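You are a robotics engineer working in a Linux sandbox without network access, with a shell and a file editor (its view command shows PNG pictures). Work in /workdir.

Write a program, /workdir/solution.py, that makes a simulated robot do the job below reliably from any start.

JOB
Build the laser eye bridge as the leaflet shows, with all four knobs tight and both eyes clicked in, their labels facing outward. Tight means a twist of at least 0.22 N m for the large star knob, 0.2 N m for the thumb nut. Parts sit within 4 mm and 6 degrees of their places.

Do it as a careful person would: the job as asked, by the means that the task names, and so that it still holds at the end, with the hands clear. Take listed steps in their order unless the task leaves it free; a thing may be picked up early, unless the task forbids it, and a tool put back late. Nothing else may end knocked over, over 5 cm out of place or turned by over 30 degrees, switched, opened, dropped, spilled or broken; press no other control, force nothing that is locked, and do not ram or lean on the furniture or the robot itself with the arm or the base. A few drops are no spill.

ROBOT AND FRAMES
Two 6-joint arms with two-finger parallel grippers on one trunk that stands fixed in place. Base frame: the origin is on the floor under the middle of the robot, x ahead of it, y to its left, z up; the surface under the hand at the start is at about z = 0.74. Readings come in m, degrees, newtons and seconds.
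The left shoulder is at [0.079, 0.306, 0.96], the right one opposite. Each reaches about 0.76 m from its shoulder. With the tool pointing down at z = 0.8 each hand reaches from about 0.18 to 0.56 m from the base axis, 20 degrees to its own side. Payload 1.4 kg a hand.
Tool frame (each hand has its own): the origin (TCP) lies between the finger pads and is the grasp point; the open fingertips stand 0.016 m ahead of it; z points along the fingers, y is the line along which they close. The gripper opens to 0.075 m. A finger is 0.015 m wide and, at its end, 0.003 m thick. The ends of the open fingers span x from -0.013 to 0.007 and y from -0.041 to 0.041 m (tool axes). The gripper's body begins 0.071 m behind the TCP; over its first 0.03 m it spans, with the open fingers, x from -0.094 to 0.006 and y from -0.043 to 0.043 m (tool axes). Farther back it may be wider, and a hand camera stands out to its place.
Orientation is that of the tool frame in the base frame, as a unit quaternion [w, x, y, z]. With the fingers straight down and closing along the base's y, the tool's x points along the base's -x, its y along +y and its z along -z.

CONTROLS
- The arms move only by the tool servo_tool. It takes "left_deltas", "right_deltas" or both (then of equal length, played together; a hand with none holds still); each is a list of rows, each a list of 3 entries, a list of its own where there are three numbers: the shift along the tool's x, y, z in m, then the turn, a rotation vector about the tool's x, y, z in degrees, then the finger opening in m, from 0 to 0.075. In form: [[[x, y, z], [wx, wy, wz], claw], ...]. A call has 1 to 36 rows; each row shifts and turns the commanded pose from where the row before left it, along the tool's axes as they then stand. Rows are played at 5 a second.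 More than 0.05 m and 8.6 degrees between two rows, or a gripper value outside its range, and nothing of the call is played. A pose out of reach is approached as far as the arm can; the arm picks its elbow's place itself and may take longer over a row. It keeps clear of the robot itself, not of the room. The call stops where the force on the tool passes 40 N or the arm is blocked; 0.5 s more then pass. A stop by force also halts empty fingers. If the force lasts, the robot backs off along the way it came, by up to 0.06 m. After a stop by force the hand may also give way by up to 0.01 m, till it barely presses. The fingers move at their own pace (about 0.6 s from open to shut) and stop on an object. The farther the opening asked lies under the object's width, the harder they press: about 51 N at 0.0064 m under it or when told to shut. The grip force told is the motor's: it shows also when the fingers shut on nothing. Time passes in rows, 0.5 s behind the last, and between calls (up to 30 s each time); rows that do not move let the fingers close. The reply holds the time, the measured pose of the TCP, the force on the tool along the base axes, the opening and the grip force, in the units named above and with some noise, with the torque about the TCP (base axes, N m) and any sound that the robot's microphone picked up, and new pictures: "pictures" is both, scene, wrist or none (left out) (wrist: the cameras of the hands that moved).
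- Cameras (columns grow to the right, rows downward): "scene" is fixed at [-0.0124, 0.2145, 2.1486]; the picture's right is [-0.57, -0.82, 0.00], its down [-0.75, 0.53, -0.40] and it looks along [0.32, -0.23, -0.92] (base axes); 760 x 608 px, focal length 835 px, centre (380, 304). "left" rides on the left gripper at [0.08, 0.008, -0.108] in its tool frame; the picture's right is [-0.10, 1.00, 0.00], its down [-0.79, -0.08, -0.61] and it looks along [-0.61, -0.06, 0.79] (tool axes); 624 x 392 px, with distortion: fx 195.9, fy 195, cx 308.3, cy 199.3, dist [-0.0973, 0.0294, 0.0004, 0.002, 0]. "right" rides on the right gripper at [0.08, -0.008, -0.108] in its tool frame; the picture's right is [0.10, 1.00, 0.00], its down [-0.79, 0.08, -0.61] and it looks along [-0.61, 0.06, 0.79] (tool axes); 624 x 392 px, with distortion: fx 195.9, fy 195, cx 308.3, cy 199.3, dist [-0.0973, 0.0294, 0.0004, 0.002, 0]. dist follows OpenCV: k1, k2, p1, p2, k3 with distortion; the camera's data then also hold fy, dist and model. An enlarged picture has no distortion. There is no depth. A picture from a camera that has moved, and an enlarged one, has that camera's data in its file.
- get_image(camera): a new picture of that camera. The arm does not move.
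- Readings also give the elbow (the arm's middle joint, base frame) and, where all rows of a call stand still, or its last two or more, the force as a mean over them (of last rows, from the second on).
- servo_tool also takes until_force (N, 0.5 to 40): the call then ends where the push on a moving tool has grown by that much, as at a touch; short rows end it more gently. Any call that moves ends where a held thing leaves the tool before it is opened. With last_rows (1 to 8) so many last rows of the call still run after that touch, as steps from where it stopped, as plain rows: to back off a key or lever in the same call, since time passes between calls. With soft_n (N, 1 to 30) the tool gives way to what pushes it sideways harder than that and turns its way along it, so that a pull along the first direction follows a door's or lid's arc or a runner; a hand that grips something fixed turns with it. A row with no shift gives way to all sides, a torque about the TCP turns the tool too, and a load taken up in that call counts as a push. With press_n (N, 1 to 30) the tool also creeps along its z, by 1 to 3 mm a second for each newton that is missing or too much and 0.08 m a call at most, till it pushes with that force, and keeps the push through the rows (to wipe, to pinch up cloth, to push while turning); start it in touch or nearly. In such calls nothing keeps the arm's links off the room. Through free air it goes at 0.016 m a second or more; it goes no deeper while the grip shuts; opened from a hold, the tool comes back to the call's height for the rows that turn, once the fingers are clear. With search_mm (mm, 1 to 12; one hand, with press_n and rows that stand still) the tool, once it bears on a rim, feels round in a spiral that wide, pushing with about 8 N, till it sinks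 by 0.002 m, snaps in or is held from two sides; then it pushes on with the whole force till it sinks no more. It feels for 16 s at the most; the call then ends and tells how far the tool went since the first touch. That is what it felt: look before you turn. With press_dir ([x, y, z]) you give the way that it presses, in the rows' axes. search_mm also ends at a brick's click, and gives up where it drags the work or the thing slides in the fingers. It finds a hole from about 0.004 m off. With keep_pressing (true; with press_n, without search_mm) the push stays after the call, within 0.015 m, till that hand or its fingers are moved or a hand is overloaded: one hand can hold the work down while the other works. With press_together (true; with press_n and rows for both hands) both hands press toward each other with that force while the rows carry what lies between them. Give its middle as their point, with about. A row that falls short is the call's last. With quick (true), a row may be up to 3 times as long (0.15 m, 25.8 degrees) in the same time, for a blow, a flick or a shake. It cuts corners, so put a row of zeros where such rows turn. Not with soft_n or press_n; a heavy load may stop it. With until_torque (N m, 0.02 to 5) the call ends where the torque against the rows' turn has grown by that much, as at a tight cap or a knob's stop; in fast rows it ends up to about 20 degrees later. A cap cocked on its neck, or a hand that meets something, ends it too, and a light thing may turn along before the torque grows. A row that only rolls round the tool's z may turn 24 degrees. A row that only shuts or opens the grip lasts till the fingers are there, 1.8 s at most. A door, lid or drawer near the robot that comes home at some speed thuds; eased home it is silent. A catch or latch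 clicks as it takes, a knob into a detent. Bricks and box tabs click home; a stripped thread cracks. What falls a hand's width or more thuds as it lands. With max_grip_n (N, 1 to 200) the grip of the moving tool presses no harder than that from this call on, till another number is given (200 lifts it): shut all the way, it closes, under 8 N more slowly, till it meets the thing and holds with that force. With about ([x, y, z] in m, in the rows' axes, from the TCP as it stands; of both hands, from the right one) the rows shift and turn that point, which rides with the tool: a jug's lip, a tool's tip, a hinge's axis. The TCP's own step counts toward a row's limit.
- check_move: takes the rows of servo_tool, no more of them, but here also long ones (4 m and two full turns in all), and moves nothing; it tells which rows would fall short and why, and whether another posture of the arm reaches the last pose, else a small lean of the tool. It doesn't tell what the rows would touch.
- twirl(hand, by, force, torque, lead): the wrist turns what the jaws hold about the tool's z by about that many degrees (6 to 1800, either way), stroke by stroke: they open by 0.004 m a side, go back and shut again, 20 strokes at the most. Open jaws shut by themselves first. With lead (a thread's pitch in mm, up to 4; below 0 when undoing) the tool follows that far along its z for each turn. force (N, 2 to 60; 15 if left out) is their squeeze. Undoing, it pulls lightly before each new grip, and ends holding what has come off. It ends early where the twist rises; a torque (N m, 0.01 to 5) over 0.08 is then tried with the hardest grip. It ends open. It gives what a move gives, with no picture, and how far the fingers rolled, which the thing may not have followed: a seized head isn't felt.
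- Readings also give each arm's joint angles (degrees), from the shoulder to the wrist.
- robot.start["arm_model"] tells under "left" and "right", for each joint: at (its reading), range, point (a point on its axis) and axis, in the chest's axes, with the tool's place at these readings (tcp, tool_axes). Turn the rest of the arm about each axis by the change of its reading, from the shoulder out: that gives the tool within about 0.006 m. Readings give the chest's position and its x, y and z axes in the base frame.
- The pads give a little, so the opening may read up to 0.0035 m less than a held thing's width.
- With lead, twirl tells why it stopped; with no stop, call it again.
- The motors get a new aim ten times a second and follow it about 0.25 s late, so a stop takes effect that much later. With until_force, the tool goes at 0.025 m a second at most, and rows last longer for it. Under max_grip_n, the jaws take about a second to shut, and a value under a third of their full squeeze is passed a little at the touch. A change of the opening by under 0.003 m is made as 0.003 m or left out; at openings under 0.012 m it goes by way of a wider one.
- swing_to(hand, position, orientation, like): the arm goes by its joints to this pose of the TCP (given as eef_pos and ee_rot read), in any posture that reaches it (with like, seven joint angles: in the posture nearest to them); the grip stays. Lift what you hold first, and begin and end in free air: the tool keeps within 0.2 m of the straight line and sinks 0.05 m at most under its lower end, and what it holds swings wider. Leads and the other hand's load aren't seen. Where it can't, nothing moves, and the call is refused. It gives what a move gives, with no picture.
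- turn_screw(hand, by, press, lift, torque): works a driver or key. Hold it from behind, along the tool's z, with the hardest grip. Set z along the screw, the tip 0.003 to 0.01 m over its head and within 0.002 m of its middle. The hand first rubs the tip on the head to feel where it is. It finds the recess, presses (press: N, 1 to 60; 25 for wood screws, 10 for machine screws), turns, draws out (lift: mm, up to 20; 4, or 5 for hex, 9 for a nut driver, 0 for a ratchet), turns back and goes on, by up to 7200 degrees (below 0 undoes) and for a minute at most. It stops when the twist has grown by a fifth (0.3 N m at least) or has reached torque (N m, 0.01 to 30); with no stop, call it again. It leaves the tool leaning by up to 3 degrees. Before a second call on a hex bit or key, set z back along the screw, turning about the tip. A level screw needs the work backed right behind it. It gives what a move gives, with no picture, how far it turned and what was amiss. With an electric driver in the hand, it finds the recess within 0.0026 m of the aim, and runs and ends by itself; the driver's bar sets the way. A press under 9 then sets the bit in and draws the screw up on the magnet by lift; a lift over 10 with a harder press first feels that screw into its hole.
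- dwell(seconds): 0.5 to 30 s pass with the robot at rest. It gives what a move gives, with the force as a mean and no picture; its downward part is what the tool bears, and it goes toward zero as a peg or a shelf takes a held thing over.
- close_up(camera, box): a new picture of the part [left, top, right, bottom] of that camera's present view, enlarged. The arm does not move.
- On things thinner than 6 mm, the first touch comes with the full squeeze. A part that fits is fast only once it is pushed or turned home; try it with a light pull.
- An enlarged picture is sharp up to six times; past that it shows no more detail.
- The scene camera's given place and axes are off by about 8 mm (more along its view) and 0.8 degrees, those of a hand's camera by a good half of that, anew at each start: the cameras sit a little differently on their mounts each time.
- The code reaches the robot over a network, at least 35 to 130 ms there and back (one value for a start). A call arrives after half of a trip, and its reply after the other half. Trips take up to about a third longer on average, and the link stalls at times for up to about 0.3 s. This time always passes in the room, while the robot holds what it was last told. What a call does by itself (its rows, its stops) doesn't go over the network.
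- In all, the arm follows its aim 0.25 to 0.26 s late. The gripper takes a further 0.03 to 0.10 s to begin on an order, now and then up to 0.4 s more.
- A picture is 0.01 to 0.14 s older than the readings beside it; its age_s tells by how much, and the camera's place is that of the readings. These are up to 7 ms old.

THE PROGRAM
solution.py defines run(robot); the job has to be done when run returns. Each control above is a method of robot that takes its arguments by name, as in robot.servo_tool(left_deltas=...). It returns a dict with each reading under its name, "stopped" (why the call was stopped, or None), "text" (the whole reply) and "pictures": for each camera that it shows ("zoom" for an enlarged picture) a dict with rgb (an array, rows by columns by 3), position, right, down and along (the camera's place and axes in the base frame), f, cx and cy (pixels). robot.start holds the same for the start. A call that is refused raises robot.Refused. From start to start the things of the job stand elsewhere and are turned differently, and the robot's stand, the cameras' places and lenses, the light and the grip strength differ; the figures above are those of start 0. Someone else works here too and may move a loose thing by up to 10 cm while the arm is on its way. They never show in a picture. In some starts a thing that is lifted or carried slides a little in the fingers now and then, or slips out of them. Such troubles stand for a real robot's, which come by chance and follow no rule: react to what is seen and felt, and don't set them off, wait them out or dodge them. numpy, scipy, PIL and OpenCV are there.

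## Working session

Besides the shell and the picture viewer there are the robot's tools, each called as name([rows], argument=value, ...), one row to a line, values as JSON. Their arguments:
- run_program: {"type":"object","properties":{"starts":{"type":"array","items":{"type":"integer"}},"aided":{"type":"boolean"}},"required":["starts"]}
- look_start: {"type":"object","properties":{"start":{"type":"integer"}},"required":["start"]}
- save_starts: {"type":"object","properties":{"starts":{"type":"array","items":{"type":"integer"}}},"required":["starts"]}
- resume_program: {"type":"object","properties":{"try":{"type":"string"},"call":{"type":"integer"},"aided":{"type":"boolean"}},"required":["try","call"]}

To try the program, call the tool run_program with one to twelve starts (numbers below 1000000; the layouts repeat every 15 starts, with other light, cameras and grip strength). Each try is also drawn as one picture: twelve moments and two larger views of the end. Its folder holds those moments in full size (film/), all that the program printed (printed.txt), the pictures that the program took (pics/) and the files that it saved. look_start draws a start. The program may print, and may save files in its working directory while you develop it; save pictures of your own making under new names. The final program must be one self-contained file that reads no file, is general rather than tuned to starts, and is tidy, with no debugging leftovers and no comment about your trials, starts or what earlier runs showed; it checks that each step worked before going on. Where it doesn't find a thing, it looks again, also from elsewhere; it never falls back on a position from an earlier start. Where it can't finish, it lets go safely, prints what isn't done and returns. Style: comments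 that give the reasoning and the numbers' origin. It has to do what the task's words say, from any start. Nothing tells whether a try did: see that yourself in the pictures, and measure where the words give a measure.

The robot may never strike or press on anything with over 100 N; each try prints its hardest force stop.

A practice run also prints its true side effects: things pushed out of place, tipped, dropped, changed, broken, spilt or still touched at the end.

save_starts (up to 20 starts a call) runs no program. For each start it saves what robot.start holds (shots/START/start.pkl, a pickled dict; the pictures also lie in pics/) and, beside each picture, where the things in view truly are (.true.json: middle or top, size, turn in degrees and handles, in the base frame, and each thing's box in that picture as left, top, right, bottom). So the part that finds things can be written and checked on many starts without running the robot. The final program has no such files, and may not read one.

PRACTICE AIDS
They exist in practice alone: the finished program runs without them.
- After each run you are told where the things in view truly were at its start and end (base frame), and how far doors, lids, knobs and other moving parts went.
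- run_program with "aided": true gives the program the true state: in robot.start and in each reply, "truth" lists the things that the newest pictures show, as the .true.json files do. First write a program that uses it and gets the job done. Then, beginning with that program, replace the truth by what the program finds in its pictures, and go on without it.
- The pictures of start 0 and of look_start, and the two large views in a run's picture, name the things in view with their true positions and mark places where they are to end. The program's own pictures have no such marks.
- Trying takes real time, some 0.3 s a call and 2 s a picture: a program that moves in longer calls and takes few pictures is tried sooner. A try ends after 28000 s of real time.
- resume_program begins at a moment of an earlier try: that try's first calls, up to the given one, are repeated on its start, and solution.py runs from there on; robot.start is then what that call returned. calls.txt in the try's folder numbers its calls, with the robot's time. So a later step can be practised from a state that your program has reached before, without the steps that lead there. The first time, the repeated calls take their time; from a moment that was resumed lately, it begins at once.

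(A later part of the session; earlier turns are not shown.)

```bash
cd /workdir && cat src/70_hand.py
```

```text
# ----------------------------------------------------------------------------------------------
# Taking, carrying and setting down
# ----------------------------------------------------------------------------------------------

class Handling:
    def __init__(self, bench):
        self.bench = bench

    def sight(self, camera, thing, radius=0.012):
        """Measures a resting thing anew, in the camera's own reckoning, and returns the picture.
        None if the thing is not near where it was."""
        kind, sigma, T = thing.kind, spread([5, 5, 2.5], [1, 1, 6]), thing.kind.settled(thing.T)
        view = self.bench.look(camera, place(T, kind.corners), radius)
        others = self.bench.around(thing.middle, 0.15, [thing])
        shown, whole = outline(kind.shape, T, view, others), outline(kind.shape, T, view, whole=True)
        if len(shown.points) < 0.25 * len(whole.points):
            return view                 # mostly hidden from here, so the picture tells nothing new
        headings = kind.headings(T, min(10 * DEG, 4 * MM / kind.radius))
        if kind is POST and T[2, 2] > 0.9:          # its square foot is out of sight
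            headings, sigma[5] = np.zeros(1), 0.1 * DEG
        near = found = steady_fit(kind.shape, T, [view], sigma, others=others)
        if found.quality < SURE:
            away = 6 * MM * unit((thing.middle - view.T[:3, 3]) * [1, 1, 0])
            turned = about(thing.middle, turn(2, headings)) @ T
            poses = (frame(p=np.outer(np.arange(-2, 3), away))[:, None] @ turned).reshape(-1, 4, 4)
            other = locate(kind.shape, poses, [view], radius, sigma, others, level=False, tries=5)
            found = other if beats(other, found) else found
        if found.quality < FOUND:
            found = propped(kind, found, view, others)
        if found.quality < FOUND:
            # Glare can wipe out half of an outline; the rest will do right where the thing was seen before.
            moved = length(place(near.T, kind.corners) - place(T, kind.corners)).max()
            if not thing.proven or near.quality < FAINT or moved > 4 * MM:
                return None
            found = near
        thing.T, thing.proven = kind.nearest(found.T, T), True
        thing.sure &= not kind.markings or length(difference(thing.T, T)[3:]) < 30 * DEG
        return view

    def votes(self, thing, T, view, strictness=1.):
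        """For each flip of T: 1 for every marking that the picture shows, -1 for one that it should and does not."""
        eye, votes = view.T[:3, 3], np.zeros(len(thing.kind.flips))
        for (index, pose), mark in itertools.product(enumerate(T @ thing.kind.flips), thing.kind.markings):
            points = place(pose, mark.points)
            shown = view.shows(points) & (unit(eye - points) @ pose[:3, :3] @ mark.normal > np.cos(72 * DEG))
            for shape, other in self.bench.around(pose[:3, 3], 0.15, [thing]):
                shown[shown] = ~shape.hides(place(inverse(other), points[shown]), place(inverse(other), eye))
            if shown.all(0).mean() > 0.3:
                inside, beside = np.log(view.sample(view.project(points[:, shown.all(0)])[0]).mean(1) + 5)
                votes[index] += 1 if (inside - beside) @ mark.tint > strictness * mark.least else -1
        return votes

    def orient(self, thing):
        """Tells by its markings which way round a resting thing lies."""
        kind, votes = thing.kind, np.zeros(len(thing.kind.flips))
        faces = [(place(T, mark.points[0].mean(0)), T[:3, :3] @ mark.normal)
                 for T in thing.T @ kind.flips for mark in kind.markings]
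        for arm in self.bench.vantages(*np.swapaxes(faces, 0, 1), [thing]):
            view = self.sight(arm, thing)
            if not view:
                self.bench.forget(thing)
                return
            votes += self.votes(thing, thing.T, view)
            if (votes == votes.max()).sum() == 1:
                thing.T, thing.sure = thing.T @ kind.flips[votes.argmax()], True
                return
        raise Mishap("the markings of the %s cannot be made out" % kind.name)

    def see_held(self, arm, views=None, adrift=0.):
        """Measures how the thing sits in the hand. It can slide down the pads and swivel between them;
        `adrift` is how far it may also have gone along the table while the jaws turned it."""
        kind, pinch = arm.held.kind, arm.tool @ frame(p=PINCH)
        T, sigma = arm.tool @ arm.in_hand, spread([3, 1, 3], [2, 4, 2])
        views = views or [self.bench.look(arm, place(T, kind.corners), 0.012)]
        others = self.bench.around(pinch[:3, 3], 0.15, [arm.held])
        found = steady_fit(kind.shape, T, views, sigma, others=others, axes=pinch)
        if found.quality < 0.72:
            views = [self.bench.look(arm, place(T, kind.corners), 0.05)] + views
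            swivels = pinch @ turn(1, np.arange(-48, 49, 6) * DEG) @ inverse(pinch)
            slides = [ahead * unit(np.cross(UP, pinch[:3, 1])) - down * UP for down in np.arange(0, kind.radius, 0.012)
                      for ahead in np.arange(-3, 4) * 8 * MM if abs(ahead) <= adrift]
            poses = (frame(p=np.array(slides))[:, None] @ swivels @ T).reshape(-1, 4, 4)
            fits = [steady_fit(kind.shape, guess, views, spread([8, 3, 8], 8), others=others, axes=pinch)
                    for guess in [T, arm.held.T] + seek(kind.shape, poses, views[0], 0.012, others, level=False)[:5]]
            fits = [each for each in fits if Obstacles(kind.obstacles(each.T)).distances(pinch[:3, 3]).min() < 0.012]
            found = steady_fit(kind.shape, T, views, sigma, others=others, axes=pinch)
            found = max([found] + [each for each in fits if beats(each, found)], key=lambda each: each.quality)
        if found.quality < FOUND:
            raise Mishap("the %s cannot be made out in the hand" % kind.name)
        arm.in_hand = inverse(arm.tool) @ found.T

    def check_hold(self, arm, views=None, leeway=1.):
        """Measures the held thing anew; if it has moved by more than a few millimetres, the plan is void."""
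        before, kind = arm.in_hand, arm.held.kind
        self.see_held(arm, views)
        moved = difference(arm.in_hand @ frame(p=kind.middle), before @ frame(p=kind.middle)) / leeway
        if length(moved[:3]) > 3 * MM or length(moved[3:]) > 4 * DEG:
            raise Mishap("the %s has slid in the fingers" % kind.name)

    def carry(self, arm, T):
        """Brings the held thing over the pose T."""
        self.bench.go(arm, self.above(arm, T @ inverse(arm.in_hand), arm.width))
        self.check_hold(arm)

    def pick(self, thing, choice):
        """Takes a thing. False if, seen from close by, it lies otherwise than the choice assumed."""
        arm, kind, assumed = choice.arm, thing.kind, thing.T
        grasp = inverse(assumed) @ choice.tool
        self.bench.go(arm, self.above(arm, choice.tool, choice.opening), choice.opening)
        for height in (0.012, 0):
            if not self.sight(arm, thing):
                self.bench.forget(thing)
                return False
            if length(place(thing.T, kind.corners) - place(assumed, kind.corners)).max() > 0.012:
                return False
            goal = thing.T @ grasp              # first sideways, so that no finger comes down on the thing
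            arm.settle(shift(z=arm.tool[2, 3] - goal[2, 3]) @ goal, spread([3, 3, 5], 3), rounds=3)
            arm.line(shift(z=height) @ goal)
        arm.settle(thing.T @ grasp, spread([1.8, 1.8, 1.3], 2), rounds=3)
        self.sight(arm, thing)
        arm.grip(0)
        if arm.width < kind.widths.min() / 2:
            arm.grip(choice.opening)
            self.rise(arm)
            self.bench.forget(thing)
            raise Mishap("the fingers have missed the %s" % kind.name)
        arm.held, arm.in_hand = thing, self.squeezed(kind, inverse(arm.tool) @ thing.T, arm.width)
        adrift = 0.6 * kind.radius * length(difference(arm.tool @ arm.in_hand, thing.T)[3:])
        for _ in range(2):
            self.rise(arm)
            self.see_held(arm, adrift=adrift)
            if place(arm.tool @ arm.in_hand, kind.middle)[2] > thing.middle[2] + 4 * MM:
                return True
        self.let_go(arm)
        self.rise(arm)
        raise Mishap("the %s has slid through the fingers" % kind.name)

    @staticmethod
    def squeezed(kind, in_hand, width):
        """Where the jaws will have pushed a thing: onto its nearest grip, unless they stand too wide for that."""
        grasps = (kind.copies[:, None] @ kind.grasps).reshape(-1, 4, 4)
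        pinches = in_hand @ grasps @ frame(p=PINCH)
        index = np.argmin(length(pinches[:, :3, 3] - PINCH) + 0.02 * length(pinches[:, :3, 1] - Y))
        if width > kind.widths[index % len(kind.grasps)] + 5 * MM:
            return in_hand
        best = pinches[index]
        align = frame(Rotation.align_vectors([Y], [best[:3, 1]])[0].as_matrix())
        return shift(y=-best[1, 3]) @ about(best[:3, 3], align) @ in_hand

    @staticmethod
    def let_go(arm):
        """Opens without a jolt, and at first only a little, so that the thing settles between the pads."""
        arm.relax()
        width = arm.width
        arm.grip(min(width + 3.5 * MM, OPEN))
        arm.held = None
        arm.relax()
        arm.grip(min(width + RELEASE, OPEN))

    def above(self, arm, tool, width):
        """The lowest posture straight over `tool` in which hand and load are clear of everything,
        short of the end of the arm's reach and of anything overhead."""
        links = arm.true.links(shift(z=np.arange(0, 0.13, 0.005)) @ tool)
        gaps = self.bench.obstacles().gap(*arm.balls(links, width, arm.load))
        barred = (room(links) < -2 * DEG) | (gaps < np.minimum(np.maximum.accumulate(gaps), 0) - 2.5 * MM)
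        worth = np.minimum(gaps, 0.8 * BERTH) + 1e-6 * np.minimum(np.arange(len(links)), 6)     # on a tie, 3 cm
        return links[2 + np.argmax(worth[2:max(3, np.argmax(np.r_[barred, True]))])]

    def rise(self, arm):
        """Straight up, or at the end of the arm's reach by the shoulder alone."""
        arm.aim, goal = arm.links, self.above(arm, arm.tool, arm.width)
        if min(room(goal), room(arm.links)) < -2 * DEG:
            arm.nudge(-LIFT * arm.dip(np.eye(4)), np.linspace(0, 1, 7)[1:])
        else:
            arm.line(arm.true.tool(goal))

    def lose(self, arm):
        arm.held.T = arm.tool @ arm.in_hand
        self.bench.forget(arm.held)
        arm.held = None

    def withdraw(self, arm):
        """Rises; a held thing that has caught somewhere is left there."""
        start = arm.tool
        try:
            self.rise(arm)
        except Mishap:
            if arm.held and arm.tool[2, 3] < start[2, 3] + 0.01:
                self.lose(arm)
                self.let_go(arm)
            raise

    def put_down(self, arm, T):
        thing = arm.held
        self.carry(arm, shift(z=0.01) @ T)
        tool = T @ inverse(arm.in_hand)
        arm.line(shift(z=5 * MM) @ tool)
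        arm.settle(shift(z=5 * MM) @ tool, spread([5, 5, 1.5], [1.5, 1.5, 5]), rounds=2)
        # The table's height is known to 2 or 3 mm; the soft arm takes up the excess with a few newtons.
        arm.follow(arm.straight(shift(z=-2.5 * MM) @ tool, 0.15), free=False)
        thing.T = thing.kind.resting(T, place(arm.tool @ arm.in_hand, thing.kind.middle))
        self.let_go(arm)
        self.rise(arm)
        if not self.sight(arm, thing):
            self.bench.forget(thing)

    def tip_over(self, arm, T):
        """Lets a thing go as it leans. The hand draws back along its fingers, one of which may be under it."""
        self.carry(arm, shift(z=0.01) @ T)
        arm.line(T @ inverse(arm.in_hand))
        arm.settle(T @ inverse(arm.in_hand), spread([5, 5, 1.5], 2), rounds=2)
        self.lose(arm)
        self.let_go(arm)
        arm.line(arm.tool @ shift(z=-0.027))
        self.rise(arm)

    def set_aside(self, arm):
        """For a thing that is held too awkwardly for anything else: lays it on a free patch, as flat as will go."""
        thing, obstacles = arm.held, Obstacles(self.bench.obstacles().rows[1:])
        tools = self.bench.postures(arm)[1]
        lowest = np.minimum((tools[:, 2, :3] @ arm.load.T).min(1), tools[:, 2, :3] @ PINCH - 0.014)
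        tools = shift(z=TABLE - lowest - tools[:, 2, 3]) @ tools
        middles = (tools @ arm.in_hand @ frame(p=thing.kind.middle))[:, :3, 3]
        costs = 200 * middles[:, 2] + 60 * length(middles[:, :2] - [0.33, 0.15 * arm.side]) ** 2
        best = np.argsort(costs)[:1500]
        free = obstacles.gap(arm.load @ np.swapaxes(tools[best, :3, :3], 1, 2) + tools[best, None, :3, 3], 0)
        costs = costs[best] - 500 * free + strain(arm, tools[best], arm.width + RELEASE, UP_AND_DOWN, obstacles)
        tool = tools[best[costs.argmin()]]
        self.bench.go(arm, self.above(arm, shift(z=0.02) @ tool, arm.width))
        # It may hang lower than is thought, so it goes down in steps till the table holds the hand up.
        for height in np.arange(-2.5 * MM, arm.tool[2, 3] - tool[2, 3], 6 * MM)[::-1]:
            stopped = arm.follow(arm.straight(shift(z=height) @ tool, 0.15), free=False)
            if stopped or arm.tool[2, 3] > tool[2, 3] + height + 0.01:
                break
        self.lose(arm)
        self.let_go(arm)
        self.rise(arm)

    def rake(self, thing, choice):
        """Drags a thing nearer, with the fingertips laid on it or over its far edge."""
        arm, assumed = choice.arm, thing.middle
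        self.bench.go(arm, self.above(arm, choice.tool, choice.opening), choice.opening)
        if self.sight(arm, thing) and length(thing.middle - assumed) < 0.012:
            start, stroke = frame(p=thing.middle - assumed) @ choice.tool, rake_stroke(choice.tool, 15)
            arm.line(start, free=False)
            arm.bear_down(stroke @ start, 3.)           # ten times a small part's weight
            thing.T = stroke[-1] @ thing.T
            arm.relax()
            self.rise(arm)
        self.bench.forget(thing)
```

```bash
cd /workdir && cat dev/at.py; ls runs/057_start119 | head -20; ls runs/057_start119/pics | wc -l; sed -n 186,198p runs/057_start119/calls.txt | cut -c1-400; cat src/40_arm.py
```

```text
# at.py RUN:call[:k] ... -> v.png of the debug pictures logged at these calls
import sys,re,glob,cv2,numpy as np
I=[]
for a in sys.argv[1:]:
    run,c,*k=a.split(':');d=glob.glob('/workdir/runs/%s*'%run.replace('_','_start'))[0];k=[int(x) for x in k]+[0,0]
    L=[l for l in open(d+'/log.txt') if ' c%s '%c in l[:16] and ' pic ' in l];l=L[k[0]];print(a,re.sub(r'^\[.*?\] +','',l).strip())
    I.append(cv2.resize(cv2.imread('%s/d%04d.jpg'%(d,int(l.split()[-1])+k[1])),(624,392)))
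c=3 if len(I)>4 else 2
while len(I)%c: I.append(0*I[0])
im=np.vstack([np.hstack(I[i:i+c]) for i in range(0,len(I),c)])
cv2.imwrite('/workdir/v.png',cv2.resize(im,None,fx=.8,fy=.8,interpolation=cv2.INTER_AREA))
calls.txt
ck0075.bin
ck0078.bin
ck0090.bin
ck0142.bin
ck0154.bin
ck0180.bin
ck0191.bin
ck0194.bin
ck0197.bin
ck0214.bin
ck0237.bin
ck0251.bin
ck0276.bin
ck0290.bin
ck0313.bin
ck0328.bin
ck0356.bin
ck0367.bin
ck0398.bin
724
186 313.6 s close_up
187 315.1 s servo_tool
188 315.3 s close_up
189 316.6 s servo_tool
190 318.6 s servo_tool
191 318.8 s close_up
192 321.4 s servo_tool
193 322.2 s swing_to
194 323.8 s dwell
195 326.0 s servo_tool
196 326.8 s swing_to
197 328.4 s dwell
198 328.6 s get_image
# ----------------------------------------------------------------------------------------------
# An arm: its calibration, its camera, and motion that allows for soft, sticky joints
# ----------------------------------------------------------------------------------------------

OPEN, MOST_ROWS = 0.075, 36             # the robot's limits
ALTERED = "out of reach"                # a reply with these words leaves the commanded pose in doubt
# From pushing on the table and from the lag of the readings behind the command.
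STIFFNESS = np.array([80., 80., 80., 10., 10., 10.])                    # N m a radian
FRICTION = np.array([0.22, 0.7, 0.45, 0.35, 0.4, 0.3]) * DEG            # how far a command leads a moving joint
SCATTER = np.array([0.08, 0.12, 0.2, 0.15, 0.12, 0.12]) * DEG           # how far off a nudged joint stops
MOST_SAG = np.array([1, 2, 2, 2.5, 2.5, 1.5]) * DEG                     # a greater lag means that the hand is held up
ASTRAY = 8 * DEG                                                        # a greater lag means that rows were left out
TEAMS = np.array(list(itertools.product((0, 1), repeat=6)))[1:]         # all choices of joints
# The unknowns of a calibration: name, usual values, and how much they may differ from these.
ERRORS = (("zero", np.zeros(6), np.array([1, 1, 1, 3, 3, 2]) * DEG),
          ("root", np.zeros(6), spread([10, 10, 5], 0.7)),
          ("mount", np.zeros(6), spread(6, 0.4)),
          ("play", np.array([0.15, 0.04, 0.01, 0.01, 0.04, 0.04]) * DEG, np.array([3, 2, 1, 1, 2, 2]) * DEG / 100),
          ("droop", np.array([0, 0.15, 0, 0.2, 0.25, 0]) * DEG, np.array([0.001, 2, 2, 2, 1.5, 0.001]) * DEG / 10))


class Calibration:
    """Where an arm and its camera truly are, given its readings.

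    Besides an offset of each joint, the whole arm seems shifted and tilted at its root. Seen against
    the base, that error fades as the arm stretches, as if no joint gave more than 8 degrees to it.
    """

    def __init__(self, shoulder, camera, x):
        self.x, self.shoulder = x, frame(p=shoulder)
        self.zero, self.root, mount, self.play, self.droop = (usual + part * size for (_, usual, size), part
                                                              in zip(ERRORS, x.reshape(-1, 6)))
        self.mount = camera @ pose_of(mount)

    def angles(self, links):
        q = links + self.zero
        q = q + self.droop * gravity_load(q)
        tip, J = levers(q)
        error = np.concatenate([self.root[:3] + np.cross(self.root[3:], tip), self.root[3:] + 0 * tip], -1)
        more = np.linalg.solve(J @ np.swapaxes(J, -1, -2) + 2e-4 * np.eye(6), J @ error[..., None])[..., 0]
        return q + more / np.maximum(np.abs(more).max(-1, keepdims=True) / (8 * DEG), 1)

    def tool(self, links):
        return self.shoulder @ chain(self.angles(links))[3]

    def links(self, T, rounds=4):
        """The inverse of `tool`. Each round leaves about a tenth of the error."""
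        angles = joints_for(inverse(self.shoulder) @ T)
        links, reached = angles - self.zero, angles[..., 2] > ELBOW_STRAIGHT + DEG
        for _ in range(rounds):
            links[reached] += angles[reached] - self.angles(links[reached])
        return links


class Arm:
    """`links` are the joint readings less the gears' play; all paths are given in these."""

    def __init__(self, robot, name):
        self.robot, self.name, self.side = robot, name, 1 if name == "left" else -1
        model = robot.start["arm_model"][name]
        self.shoulder = np.array([*model["point"][0][:2], robot.start["chest position"][2] + model["point"][1][2]])
        self.q = self.from_degrees(model["at"])
        self.camera = inverse(self.read_pose(self.q)) @ given_pose(robot.start["pictures"][name])
        self.calibrate(np.zeros(6 * len(ERRORS)))
        self.centres, self.radii, self.opens = hand_balls(self.side)
        self.slack = np.zeros(6)            # where each gear stands in its play, -1 to 1
        self.sag = np.zeros(6)              # the lead that each joint needs beyond friction and known load
        self.sent, self.aim = self.q.copy(), self.q.copy()       # the command, and the links it is to give
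        self.band = FRICTION + self.true.play
        self.width = robot.start[name + "_width"]
        self.opening = min(self.width, OPEN)
        self.reply, self.lens = robot.start, View(robot.start["pictures"][name], name, np.eye(4))
        self.held, self.in_hand, self.heard = None, None, ""
        self.home = self.true.links(shift(0.24, 0.53 * self.side, 0.99) @ pointing(45 * DEG * self.side, 10 * DEG))

    def calibrate(self, x):
        self.true = Calibration(self.shoulder, self.camera, x)

    def from_degrees(self, readings):
        """The seven readings (one of them a dummy) as the angles of `chain`; the left arm is mirrored."""
        signs = np.array([-self.side, 1, 1, 1, -self.side, -self.side])
        return (np.array(readings, float)[[0, 1, 3, 4, 5, 6]] - [0, 0, 0, 0, 90, 0]) * signs * DEG

    def angles_in(self, reply):
        return self.from_degrees(reply[self.name + "_joint angles"])

    def read_pose(self, q):
        return frame(p=self.shoulder) @ chain(q)[3]

    @property
    def links(self):
        return self.q - self.true.play * self.slack

    @property
    def tool(self):
        return self.true.tool(self.links)

    @property
    def camera_pose(self):
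        return self.tool @ self.true.mount

    @property
    def twist(self):
        """The torque that resists a clockwise turn about the upright."""
        return self.reply[self.name + "_moment"][2]

    @property
    def load(self):
        """Points on the held thing, in the tool frame."""
        return place(self.in_hand, self.held.kind.balls) if self.held else None

    def sees(self, tools, points, width):
        """For each tool pose: which points its camera shows, well inside the picture and past the fingers."""
        local = (points - tools[:, None, :3, 3]) @ tools[:, :3, :3]
        x, y, z = np.moveaxis(place(inverse(self.true.mount), local), -1, 0)
        hidden = hand_shape(width).hides(local.reshape(-1, 3), self.true.mount[:3, 3]).reshape(x.shape)
        return (np.abs(x) < 1.3 * z) & (np.abs(y) < 0.9 * z) & ~hidden

    def balls(self, links, width, load=None):
        """Centres and radii of balls that fill hand and forearm, and the points of a load in the tool frame."""
        elbow, end, wrist, tool = chain(self.true.angles(links))
        width = np.broadcast_to(width, links.shape[:-1])
        hand = self.centres + self.opens[:, None] * width[..., None, None] * Y
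        if load is not None:
            hand = np.concatenate([hand, np.broadcast_to(load, hand.shape[:-2] + load.shape)], -2)
        hand = hand @ np.swapaxes(tool[..., :3, :3], -1, -2) + tool[..., None, :3, 3]
        motor = wrist[..., :3, 3] - 0.065 * wrist[..., :3, 0]
        arm = np.stack([motor] + [end + (elbow - end) * t for t in np.linspace(0, 1, 6)], -2)
        radii = np.r_[np.full(7, 0.042), self.radii, np.zeros(0 if load is None else len(load))]
        return self.shoulder + np.concatenate([arm, hand], -2), radii

    def all_balls(self):
        """The whole arm as it stands."""
        centres, radii = self.balls(self.links, self.width)
        upper = np.linspace(centres[6], self.shoulder - 0.06 * UP, 8)
        return np.vstack([centres, upper]), np.r_[radii, np.full(8, 0.06)]

    # -- readings ------------------------------------------------------------------------------

    @staticmethod
    def refine(q, pose, T, sigma):
        """Joint readings are rounded to 0.1 degrees; a pose read with them is finer."""
        J = jacobian(pose, q) / sigma[:, None]
        return q + np.linalg.solve(J.T @ J + np.eye(6) / (0.04 * DEG) ** 2, J.T @ (difference(T, pose(q)) / sigma))

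    def take(self, reply, passed=()):
        """Takes in the readings of a reply. `passed` are the readings expected on the way there."""
        self.reply, before = reply, self.q
        w, *xyz = reply[self.name + "_ee_rot"]
        T = frame(Rotation.from_quat([*xyz, w]).as_matrix(), reply[self.name + "_eef_pos"])
        self.q = self.refine(self.angles_in(reply), self.read_pose, T, spread(0.1, 0.05))
        self.width = reply[self.name + "_width"]
        self.heard += str(reply.get("heard") or "")
        moved = np.where(np.abs(self.q - before) > 0.04 * DEG, self.q - before, 0)
        self.slack = np.clip(self.slack + moved / np.maximum(self.true.play, 1e-4), -1, 1)
        for q in passed:
            self.slack = np.where(np.abs(self.q - q) > 0.6 * DEG, np.sign(self.q - q), self.slack)

    def view(self, picture):
        self.q = self.refine(self.q, lambda q: self.read_pose(q) @ self.camera, given_pose(picture), spread(0.1, 0.01))
        view = View(picture, self.name, self.camera_pose)
        view.paint(view.mask, hand_shape(self.width), self.tool, 0.5 * MM)
        return view

    # -- motion --------------------------------------------------------------------------------

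    def swing(self, q):
        """A move by the joints. Afterwards the commanded pose, which no reading tells, is known."""
        T = self.read_pose(q)
        x, y, z, w = Rotation.from_matrix(T[:3, :3]).as_quat()
        self.take(self.robot.swing_to(hand=self.name, position=T[:3, 3].tolist(), orientation=[w, x, y, z]), [self.q])
        self.sent, self.aim = q.copy(), self.links

    def take_stock(self):
        """In free air, a lead of the command that friction cannot explain has to be sag."""
        self.aim = self.links
        lead = self.sent - self.aim - self.bearing(self.aim)
        self.sag = np.clip(np.clip(self.sag, lead - 1.5 * self.band, lead + 1.5 * self.band), -MOST_SAG, MOST_SAG)

    def lead_for(self, links, force, point):
        """How far the command has to lead the links for a point of the tool to exert a force."""
        return jacobian(lambda q: chain(q + self.true.zero)[3] @ frame(p=point), links)[:3].T @ force / STIFFNESS

    def bearing(self, links):
        """The lead that bears the weight of what the hand holds."""
        if not self.held:
            return np.zeros(6)
        return self.lead_for(links, self.held.kind.weight * UP, place(self.in_hand, self.held.kind.middle))

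    @staticmethod
    def rows_to(start, end, opening):
        """Rows that lead the command from one set of joint angles to another, each just under the robot's limit."""
        for count in itertools.count(1):
            poses = chain(np.linspace(start, end, count + 1))[3]
            steps = vector_of(inverse(poses[:-1]) @ poses[1:])
            if length(steps[:, :3]).max() < 0.049 and length(steps[:, 3:]).max() < 8.5 * DEG:
                return [[step[:3].tolist(), (step[3:] / DEG).tolist(), float(opening)] for step in steps]

    def still_rows(self, count):
        return [[[0, 0, 0], [0, 0, 0], float(self.opening)]] * count

    def follow(self, path, free=True, rest=1, push=0., **options):
        """Drives the links along a path, a row for each entry, and tells why it was stopped, if it was.

        The command of a moving joint is at the front edge of its dead band, that of a resting joint
        in the middle, where the robot's own rounding of the pose does not stir it. `push` is a further
        lead. A path that is not `free` may touch things, so its lag tells nothing about the joints.
        """
        path = np.reshape(path, (-1, 6))
        before, passed = self.links, np.vstack([self.aim, path[:-1]])
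        ways = np.sign(path - passed) * (np.abs(path - passed) > 0.003 * DEG)
        rows, commands = [], []
        for links, way, more in zip(path, ways, np.broadcast_to(push, path.shape)):
            command = links + self.band * way + self.bearing(links) + self.sag + more
            rows += self.rows_to(self.sent, command, self.opening)
            commands += list(np.linspace(self.sent, command, len(rows) - len(commands) + 1)[1:])
            self.sent, self.aim = command, links
        rows += self.still_rows(rest)
        altered = False
        for end in range(MOST_ROWS, len(rows) + MOST_ROWS, MOST_ROWS):
            try:
                reply = self.robot.servo_tool(**{self.name + "_deltas": rows[end - MOST_ROWS:end]}, **options)
            except self.robot.Refused as refusal:
                reply = {**self.robot.dwell(seconds=0.5), "stopped": str(refusal)}
            # Rows are steps: after a call that has ended early, the next ones would lead somewhere else.
            astray = end < len(commands) and np.abs(self.angles_in(reply) - commands[end - 1]).max() > ASTRAY
            if reply["stopped"] or astray:
                self.take(reply)
                self.sent, self.aim = self.q.copy(), self.links
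                self.swing(self.q)
                return reply["stopped"] or "it has left its path"
            altered |= ALTERED in reply["text"]
        self.take(reply, passed + self.true.play * self.slack)
        short = length((self.true.tool(self.aim) - self.tool)[:3, 3])           # in free air, 12 mm at most
        if free and (np.abs(self.aim - self.links).max() > ASTRAY or short > 0.022):
            self.sag = np.zeros(6)
            self.swing(self.q)
            return "it fell short of its aim"
        if altered:
            self.swing(self.q)
        elif free:
            self.learn(ways[-1], self.links - before)
        return None

    def learn(self, way, moved):
        """Corrects the leads: where a joint has moved, the command is at the edge of its dead band."""
        lag = self.aim - self.links
        stirred = (way == 0) * np.sign(moved) * (np.abs(moved) > 0.1 * DEG)
        surprise = lag * np.abs(way) + (lag * np.abs(stirred) - self.band * stirred)
        self.sag = self.sag + surprise * np.where(np.abs(moved) > 0.04 * DEG, 0.3, 0.8)
        self.band = np.clip(self.band + 0.08 * surprise * (way + stirred), 0.4 * FRICTION, 2 * FRICTION)
        self.take_stock()

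    @staticmethod
    def paced(corners, pace=1.):
        """A path through joint-space corners, 35 mm or 7 degrees a row, that eases in and out."""
        fine = np.vstack([np.linspace(a, b, 8, endpoint=False) for a, b in zip(corners, corners[1:])] + [corners[-1]])
        poses = chain(fine)[3]
        steps = vector_of(inverse(poses[:-1]) @ poses[1:])
        effort = np.max([length(steps[:, :3]) / 0.035, length(steps[:, 3:]) / (7 * DEG),
                         np.abs(np.diff(fine, axis=0)).max(1) / (7 * DEG)], 0) / pace
        clock = np.r_[0, np.cumsum(effort + 1e-9)]
        count = int(np.ceil(clock[-1] + 1.5))
        rising, falling = 0.5 * np.arange(1, count + 1), 0.12 * 3. ** np.minimum(np.arange(count), 3)[::-1]
        speeds = np.minimum(np.minimum(rising, falling), 1)
        marks = np.cumsum(speeds) / speeds.sum() * clock[-1]
        return np.stack([np.interp(marks, clock, joint) for joint in fine.T], 1)

    def straight(self, T, pace=0.3):
        """The path on which the tool goes straight to T."""
        start = self.true.tool(self.aim)
        way = difference(T, start)
        share = np.linspace(0, 1, 2 + int(length(way[:3]) / 0.006 + length(way[3:]) / (3 * DEG)))[:, None]
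        poses = frame(p=share * way[:3]) @ about(start[:3, 3], pose_of(share * np.r_[0, 0, 0, way[3:]])) @ start
        links = self.true.links(poses[1:])
        if room(links).min() < -3.5 * DEG:
            raise Mishap("a pose is out of reach")
        return self.paced(np.vstack([self.aim, links]), pace)

    def drive(self, path, **options):
        stopped = self.follow(path, **options)
        if stopped:
            raise Mishap("the %s hand did not get there (%s)" % (self.name, stopped))

    def line(self, T, pace=0.3, **options):
        self.drive(self.straight(T, pace), **options)

    def settle(self, goal, tolerance, point=np.eye(4), rounds=10):
        """Nudges `point`, a frame on the tool, till it is within `tolerance` of goal.

        Every joint that moves may stop a little off, so as few as will do are used.
        """
        for _ in range(rounds):
            error = difference(goal, self.tool @ point) / tolerance
            if np.abs(error).max() < 1:
                return True
            J = jacobian(lambda links: self.true.tool(links) @ point, self.links) / tolerance[:, None]
            parts = J * TEAMS[:, None]
            across = np.swapaxes(parts, 1, 2)
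            steps = np.linalg.solve(across @ parts + np.eye(6) / (3 * DEG) ** 2, across @ error[:, None])[..., 0]
            expected = (error - steps @ J.T) ** 2 + TEAMS @ (J * SCATTER).T ** 2
            self.nudge(steps[(expected ** 2).sum(1).argmin()])
        return np.abs(difference(goal, self.tool @ point) / tolerance).max() < 1

    def nudge(self, step, shares=(1,), **options):
        self.aim = self.links
        self.drive(self.aim + np.outer(shares, step), **options)

    def bear_down(self, tools, force, **options):
        """Leads the tool through poses while the fingers push; tells why it was stopped, if it was."""
        path = self.true.links(np.array(tools))
        push = [self.lead_for(links, -force * UP, PINCH) for links in path]
        return self.follow(path, free=False, rest=2, push=push, **options)

    def dip(self, point):
        """The turn of the shoulder that lowers a frame on the tool, for each metre."""
        return np.array([0, -1 / jacobian(lambda links: self.true.tool(links) @ point, self.links)[2, 1], 0, 0, 0, 0])

    def relax(self):
        """Takes the command back to where the links are, so that the hand pushes on nothing."""
        self.nudge(np.zeros(6), [0], free=False)

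    def grip(self, opening):
        self.opening = opening
        self.take(self.robot.servo_tool(**{self.name + "_deltas": self.still_rows(2)}))
        if ALTERED in self.reply["text"]:
            self.swing(self.q)
```

```bash
cd /workdir && python dev/at.py 057_119:188 057_119:191 057_127:858 057_127:868 057_127:871 057_127:871:1; dev/seg.sh 057_start119 3 178 183 200; cat src/75_join.py
```

```text
057_119:188 fit post q 1.16 n 111 [0.61 -0.09 -1.12 | 0.17 0.07 0.00] pic 75
057_119:191 fit post q 0.72 n 68 [-6.47 1.92 -1.36 | 1.06 3.71 0.73] pic 76
057_127:858 fit thumb nut q 0.75 n 165 [-0.14 0.09 0.05 | -0.01 -0.14 -0.10] pic 430
057_127:868 fit thumb nut q 0.75 n 161 [-0.24 0.18 0.02 | 0.14 0.30 -0.07] pic 434
057_127:871 fit thumb nut q 0.77 n 164 [0.13 -0.13 0.05 | -0.22 -0.08 -0.08] pic 438
057_127:871:1 fit seat q 0.50 n 420 [0.03 -0.04 0.37 | -0.00 0.00 -0.01] pic 440
 c179 fit seat q 0.90 n 456 [-0.66 -0.66 1.25 | -0.01 0.01 -0.17] pic 69
 c179 fit post q 1.03 n 225 [-0.16 0.14 -0.31 | -0.02 0.17 -0.49] pic 71
 c179 gauge post -0.3 [-0.82 -0.52 0.94 | -0.03 0.18 -0.54]
 c180 line err [0.43 1.10 5.91 | -0.17 -0.15 0.02] F [0.8, 0.4, -1.9] sag [-0.03 -0.03 -0.17 -0.27 0.09 -0.01]
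 c180 === checkpoint 180 post
 c181 scan scene
 c181 PICK post [631.07 161.11 811.38] left cost 1.4 tilt 40 open 37 pinch [-0. -0. 88.]
 c183 grip 37.0 -> 36.7 0.1 moved [0.13 -0.12 -0.50 | -0.02 0.03 -0.01]
 c183 go left [-13. 45. 62. 32. 5. 5.] err [-0.45 -0.23 0.55 -0.63 -0.23 -0.36] 8s
# ----------------------------------------------------------------------------------------------
# Joining a held part to the bridge
# ----------------------------------------------------------------------------------------------

HOVER = 4 * MM                  # the gap at which a part is lined up
TOUCH = 2.5                     # newtons with which a part is slid over its seat or started on its thread
# Where such a slide leads, along and across the line of sight. The part trails it by some 4 mm.
SWEEP = np.array([(6, 0), (-6.5, 0), (6, 1.5), (-6.5, -1.5), (-1, 5.5), (-1, -5.5), (0, 0)]) * MM
BITE = 8 * MM                   # how far past the rim a part is sent at first; on the rim that makes 1 or 2 N


class Joining(Handling):
    def nominal(self, seat):
        return self.bench.all_of(BASE)[0].T @ seat.local

    def see_seat(self, arm, seat, views, part):
        """The seat's pose in the arm's own reckoning, from the outlines of what is built there, or None."""
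        bench, nominal = self.bench, self.nominal(seat)
        reach = 0.025 if seat.kind is EYE else 0.09
        built = [thing for thing in bench.things if not thing.loose and thing.kind in seat.supports
                 and Obstacles(thing.kind.obstacles(thing.T)).distances(place(nominal, seat.marks)).min() < reach]
        axes = frame(p=place(nominal, seat.marks.mean(0) + seat.depth * UP))
        shape = Shape()
        for thing in built:
            shape.add(thing.kind.shape, inverse(nominal) @ thing.T)
        others = bench.around(nominal[:3, 3], 0.15, built + [arm.held, seat.thing]) + [(seat.kind.shape, part)]
        # The calibration is good to a millimetre or two, and knows the tilt better than any picture.
        # Only a hanger can stand askew: it has play round its stud, and the posts in their sockets.
        sigma = spread(1.5, [0.5, 0.5, 2] if seat.kind is EYE else [0.05, 0.05, 0.4])
        found = steady_fit(shape, nominal, views, sigma, others=others, axes=axes)
        if found.quality < FOUND - 0.2:          # bright metal and threads show their edges poorly
            return None
        if seat.screwed:                # a post's stud has play in the bar
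            stud = fit(stud_shape(1, seat.depth / MM), found.T, views, spread([0.4, 0.4, 0.1], 0.05), SHORT_REACH,
                       others, axes)
            found = stud if stud.quality > FAINT and stud.support > 20 else found
        return found.T

    def views_of(self, arm, seat, part):
        """One picture of the part and its seat, and a closer one of each place where they meet."""
        both = np.vstack([place(T, seat.kind.corners) for T in (part, self.nominal(seat))])
        meetings = place(shift(z=seat.depth) @ self.nominal(seat), seat.marks)
        return ([self.bench.look(arm, both, 0.06 if seat.kind is HANGER else 0.03)]
                + [self.bench.look(arm, [point], 0.04 if seat.guided else 0.022) for point in meetings])

    def measure(self, arm, seat, copy, known=None):
        """Measures part and seat in the same pictures, so that the camera's own error drops out.
        `known` is the seat's pose as seen a moment ago; it serves if the seat is hidden now."""
        views, thing = self.views_of(arm, seat, arm.tool @ arm.in_hand), arm.held
        self.check_hold(arm, views, 2)
        if self.votes(thing, arm.tool @ arm.in_hand, views[0], 0.6)[0] < 0:         # the hand's shadow dulls a marking
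            thing.sure = False
            raise Mishap("the %s is the wrong way round" % thing.kind.name)
        seen = self.see_seat(arm, seat, views, arm.tool @ arm.in_hand)
        if seen is None and known is None:
            raise Mishap("the seat of the %s cannot be made out" % seat.kind.name)
        return known if seen is None else seen @ copy

    def line_up(self, arm, seat, copy):
        """Brings the part to hover where a turn of the shoulder alone takes it onto its seat.
        Returns the seat's pose."""
        mark, home = frame(p=seat.marks.mean(0)), None
        for _ in range(5):
            home = self.measure(arm, seat, copy, home)
            point = arm.in_hand @ mark
            touch = arm.true.links(shift(z=seat.depth) @ home @ shift(y=-MM * seat.guided) @ inverse(arm.in_hand))
            goal = arm.true.tool(touch - HOVER * arm.dip(point)) @ point
            error = difference(goal, arm.tool @ point)
            if np.abs(error / seat.tolerance).max() < 1.2 or self.entered(arm, seat, home):
                break
            if length(error[:3]) > 4 * MM or length(error[3:]) > 2 * DEG:
                arm.line(goal @ inverse(point), 0.2)
            arm.settle(goal, seat.tolerance, point)
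        return home

    @staticmethod
    def height(arm, seat, home):
        """How far the part's marks are above home, at the most."""
        return (place(arm.tool @ arm.in_hand, seat.marks) - place(home, seat.marks))[:, 2].max()

    def entered(self, arm, seat, home, leeway=0.):
        """A knob gets no farther than the start of its thread; on the stud's tip it stands 1 to 2 mm higher."""
        off = length((place(arm.tool @ arm.in_hand, seat.marks) - place(home, seat.marks))[:, :2]).max()
        needed = -0.6 * MM if seat.screwed else min(3 * MM, seat.depth / 4)
        return seat.depth - self.height(arm, seat, home) > needed - leeway and off < 4 * MM

    @staticmethod
    def feel(arm, seat, home):
        """Slides a part about that bears on the rim, mostly along the line of sight, in which a picture tells
        least. A guided part can only be off along the bar."""
        sight = home[:3, 0] if seat.guided else unit((home[:3, 3] - arm.camera_pose[:3, 3]) * [1, 1, 0])
        across, lean = (np.zeros(3), 2 * MM * home[:3, 1]) if seat.guided else (np.cross(UP, sight), 0)
        arm.aim, start, stops = arm.links, arm.tool, SWEEP @ [sight, across] + lean
        for a, b in zip([np.zeros(3), *stops], stops):
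            arm.bear_down(frame(p=np.linspace(a, b, 2 + int(length(b - a) / (2 * MM)))[1:]) @ start, TOUCH)

    @staticmethod
    def lift_off(arm, way):
        arm.aim, goal = arm.links, shift(z=way) @ arm.tool
        if min(room(arm.true.links(goal)), room(arm.links)) < -2 * DEG:
            arm.nudge(-way * arm.dip(np.eye(4)), np.linspace(0, 1, 5)[1:], free=False, rest=2)
        else:
            arm.line(goal, 0.15, free=False, rest=2)

    def caught(self, arm, seat):
        """Tries a knob with a light pull. The arm gives, so its readings serve only if the pictures tell nothing."""
        start, links = arm.tool, arm.links
        self.lift_off(arm, PULL)
        try:
            stays = self.entered(arm, seat, self.measure(arm, seat, np.eye(4)), 1.5 * MM)
        except Mishap:
            stays = arm.width > 3 * MM and arm.tool[2, 3] - start[2, 3] < 0.7 * PULL
        if stays:
            arm.drive(arm.paced([arm.aim, links], 0.15), free=False)
        return stays

    def offer(self, arm, seat, copy, home):
        """One try at getting a lined-up part past the rim; returns the seat's pose if it has worked."""
        if seat.guided:
            arm.line(frame(p=3 * MM * home[:3, 1]) @ arm.tool, 0.15, free=False)
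        way = max(self.height(arm, seat, home) - seat.depth + BITE, 0) * arm.dip(arm.in_hand)
        arm.nudge(way, np.linspace(0, 1, 7)[1:], free=False, rest=2)
        for search in (True,) if seat.screwed else (False, True):
            if search:
                self.feel(arm, seat, home)
            home = self.measure(arm, seat, copy, home)
            if self.entered(arm, seat, home):
                return home
        return None

    def start_knob(self, arm, seat, copy, home):
        """One try at getting a lined-up knob onto its thread; True if it has worked."""
        def turn_by(angle, force):
            arm.aim, axis = arm.links, place(arm.tool, arm.in_hand[:3, 3])
            arm.bear_down(about(axis, turn(2, np.linspace(0, -angle, 16))) @ arm.tool, force)

        try:
            home = self.offer(arm, seat, copy, home)
        except Mishap:
            if self.caught(arm, seat):          # a thread can take at the first touch
                return True
            raise
        if home is None:
            return self.caught(arm, seat)
        turn_by(FIRST_TURN, TOUCH)
        if self.caught(arm, seat):
            return True
        turn_by(-FIRST_TURN, 0)
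        return False

    def enter(self, arm, seat, T):
        """Gets the part past the rim of its seat, or a knob onto its thread. Returns the pose to leave it in."""
        copy, arrival = inverse(self.nominal(seat)) @ T, seat.motions(self.bench.all_of(BASE)[0].T)[1] @ T
        self.carry(arm, arrival)
        arm.line(arrival @ inverse(arm.in_hand))
        for _ in range(4):
            home = self.line_up(arm, seat, copy)
            if not seat.screwed:
                home = self.offer(arm, seat, copy, home)
                if home is not None:
                    return home
                self.lift_off(arm, 0.014)
            elif self.start_knob(arm, seat, copy, home):
                return arm.tool @ arm.in_hand
        raise Mishap("the %s does not go into its seat" % seat.kind.name)

    @staticmethod
    def lower(arm, seat, home):
        """Takes the part the rest of the way."""
        if seat.kind is POST:           # held lightly, it can swivel and does not wedge
            arm.grip(arm.width - 0.5 * MM)
        arm.aim = arm.links
        arm.line(shift(z=-2 * MM) @ home @ inverse(arm.in_hand), 0.15, free=False, rest=2)

    def gauge(self, arm, seat):
        """Measures a part that was let go: how high it stands over its seat, or None if it is not upright on it."""
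        thing = seat.thing
        views, others = self.views_of(arm, seat, thing.T), self.bench.around(thing.middle, 0.15, [thing])
        seen = self.see_seat(arm, seat, views, thing.T)
        if seen is None:
            return None
        home = seen @ inverse(self.nominal(seat)) @ seat.home
        guesses = shift(z=np.linspace(0, seat.depth, 2 + int(seat.depth / 0.008))) @ frame(thing.T[:3, :3], home[:3, 3])
        guesses = sorted(guesses, key=lambda T: length(T[:3, 3] - thing.T[:3, 3]))
        fits = []
        for guess, twist in itertools.product(guesses, turns(18)[:3 if seat.screwed else 1]):
            fits.append(steady_fit(thing.kind.shape, guess @ twist, views, spread([1, 1, 2], [2, 2, 5]), others=others))
            if fits[-1].quality > SURE:
                break
        found = max(fits, key=lambda each: each.quality)
        if found.quality < FOUND or found.support < 60:         # even a spacer in plain view has 90 points of outline
            return None
        thing.T = found.T
        errors = place(found.T, seat.marks) - place(home, seat.marks)
        upright = length(errors[:, :2]).max() < 4 * MM and found.T[:3, 2] @ home[:3, 2] > np.cos(5 * DEG)
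        return errors[:, 2].max() if upright else None

    def inspect(self, seat, arm=None):
        """Gauges a part from where the arm stands, and if that shows nothing, from elsewhere."""
        points = place(seat.home, seat.kind.balls[::len(seat.kind.balls) // 12])
        toward = unit(UP - 2 * X)           # from the side, where heights show best
        for arm in itertools.chain([arm] if arm else [], self.bench.vantages(points, toward, [seat.thing], 2)):
            height = self.gauge(arm, seat)
            if arm.width < OPEN - 3 * MM:
                self.rise(arm)
            if height is not None:
                return height
        return None

    def join(self, arm, seat, T):
        thing = arm.held
        seat.offered, seat.home = thing, T
        thing.T = self.enter(arm, seat, T)
        seat.thing, seat.offered = thing, None
        for each in self.bench.arms:
            each.heard = ""
        try:
            if not seat.screwed:
                self.lower(arm, seat, thing.T)
        finally:                        # a part that has caught would pull the bridge out of its sockets
            self.let_go(arm)
        self.accept(seat, arm)

    def accept(self, seat, arm=None):
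        """Checks a part that was left on its seat. If it does not sit there, it counts as loose again."""
        thing, height = seat.thing, self.inspect(seat, arm)
        if height is None or height > seat.proud:
            seat.thing = None
            raise Mishap("the %s does not sit in its place" % seat.kind.name)
        thing.T = frame(thing.T[:3, :3], seat.home[:3, 3] + height * UP) if seat.screwed else seat.home
        thing.loose, seat.done = False, not seat.screwed and seat.kind is not EYE
```

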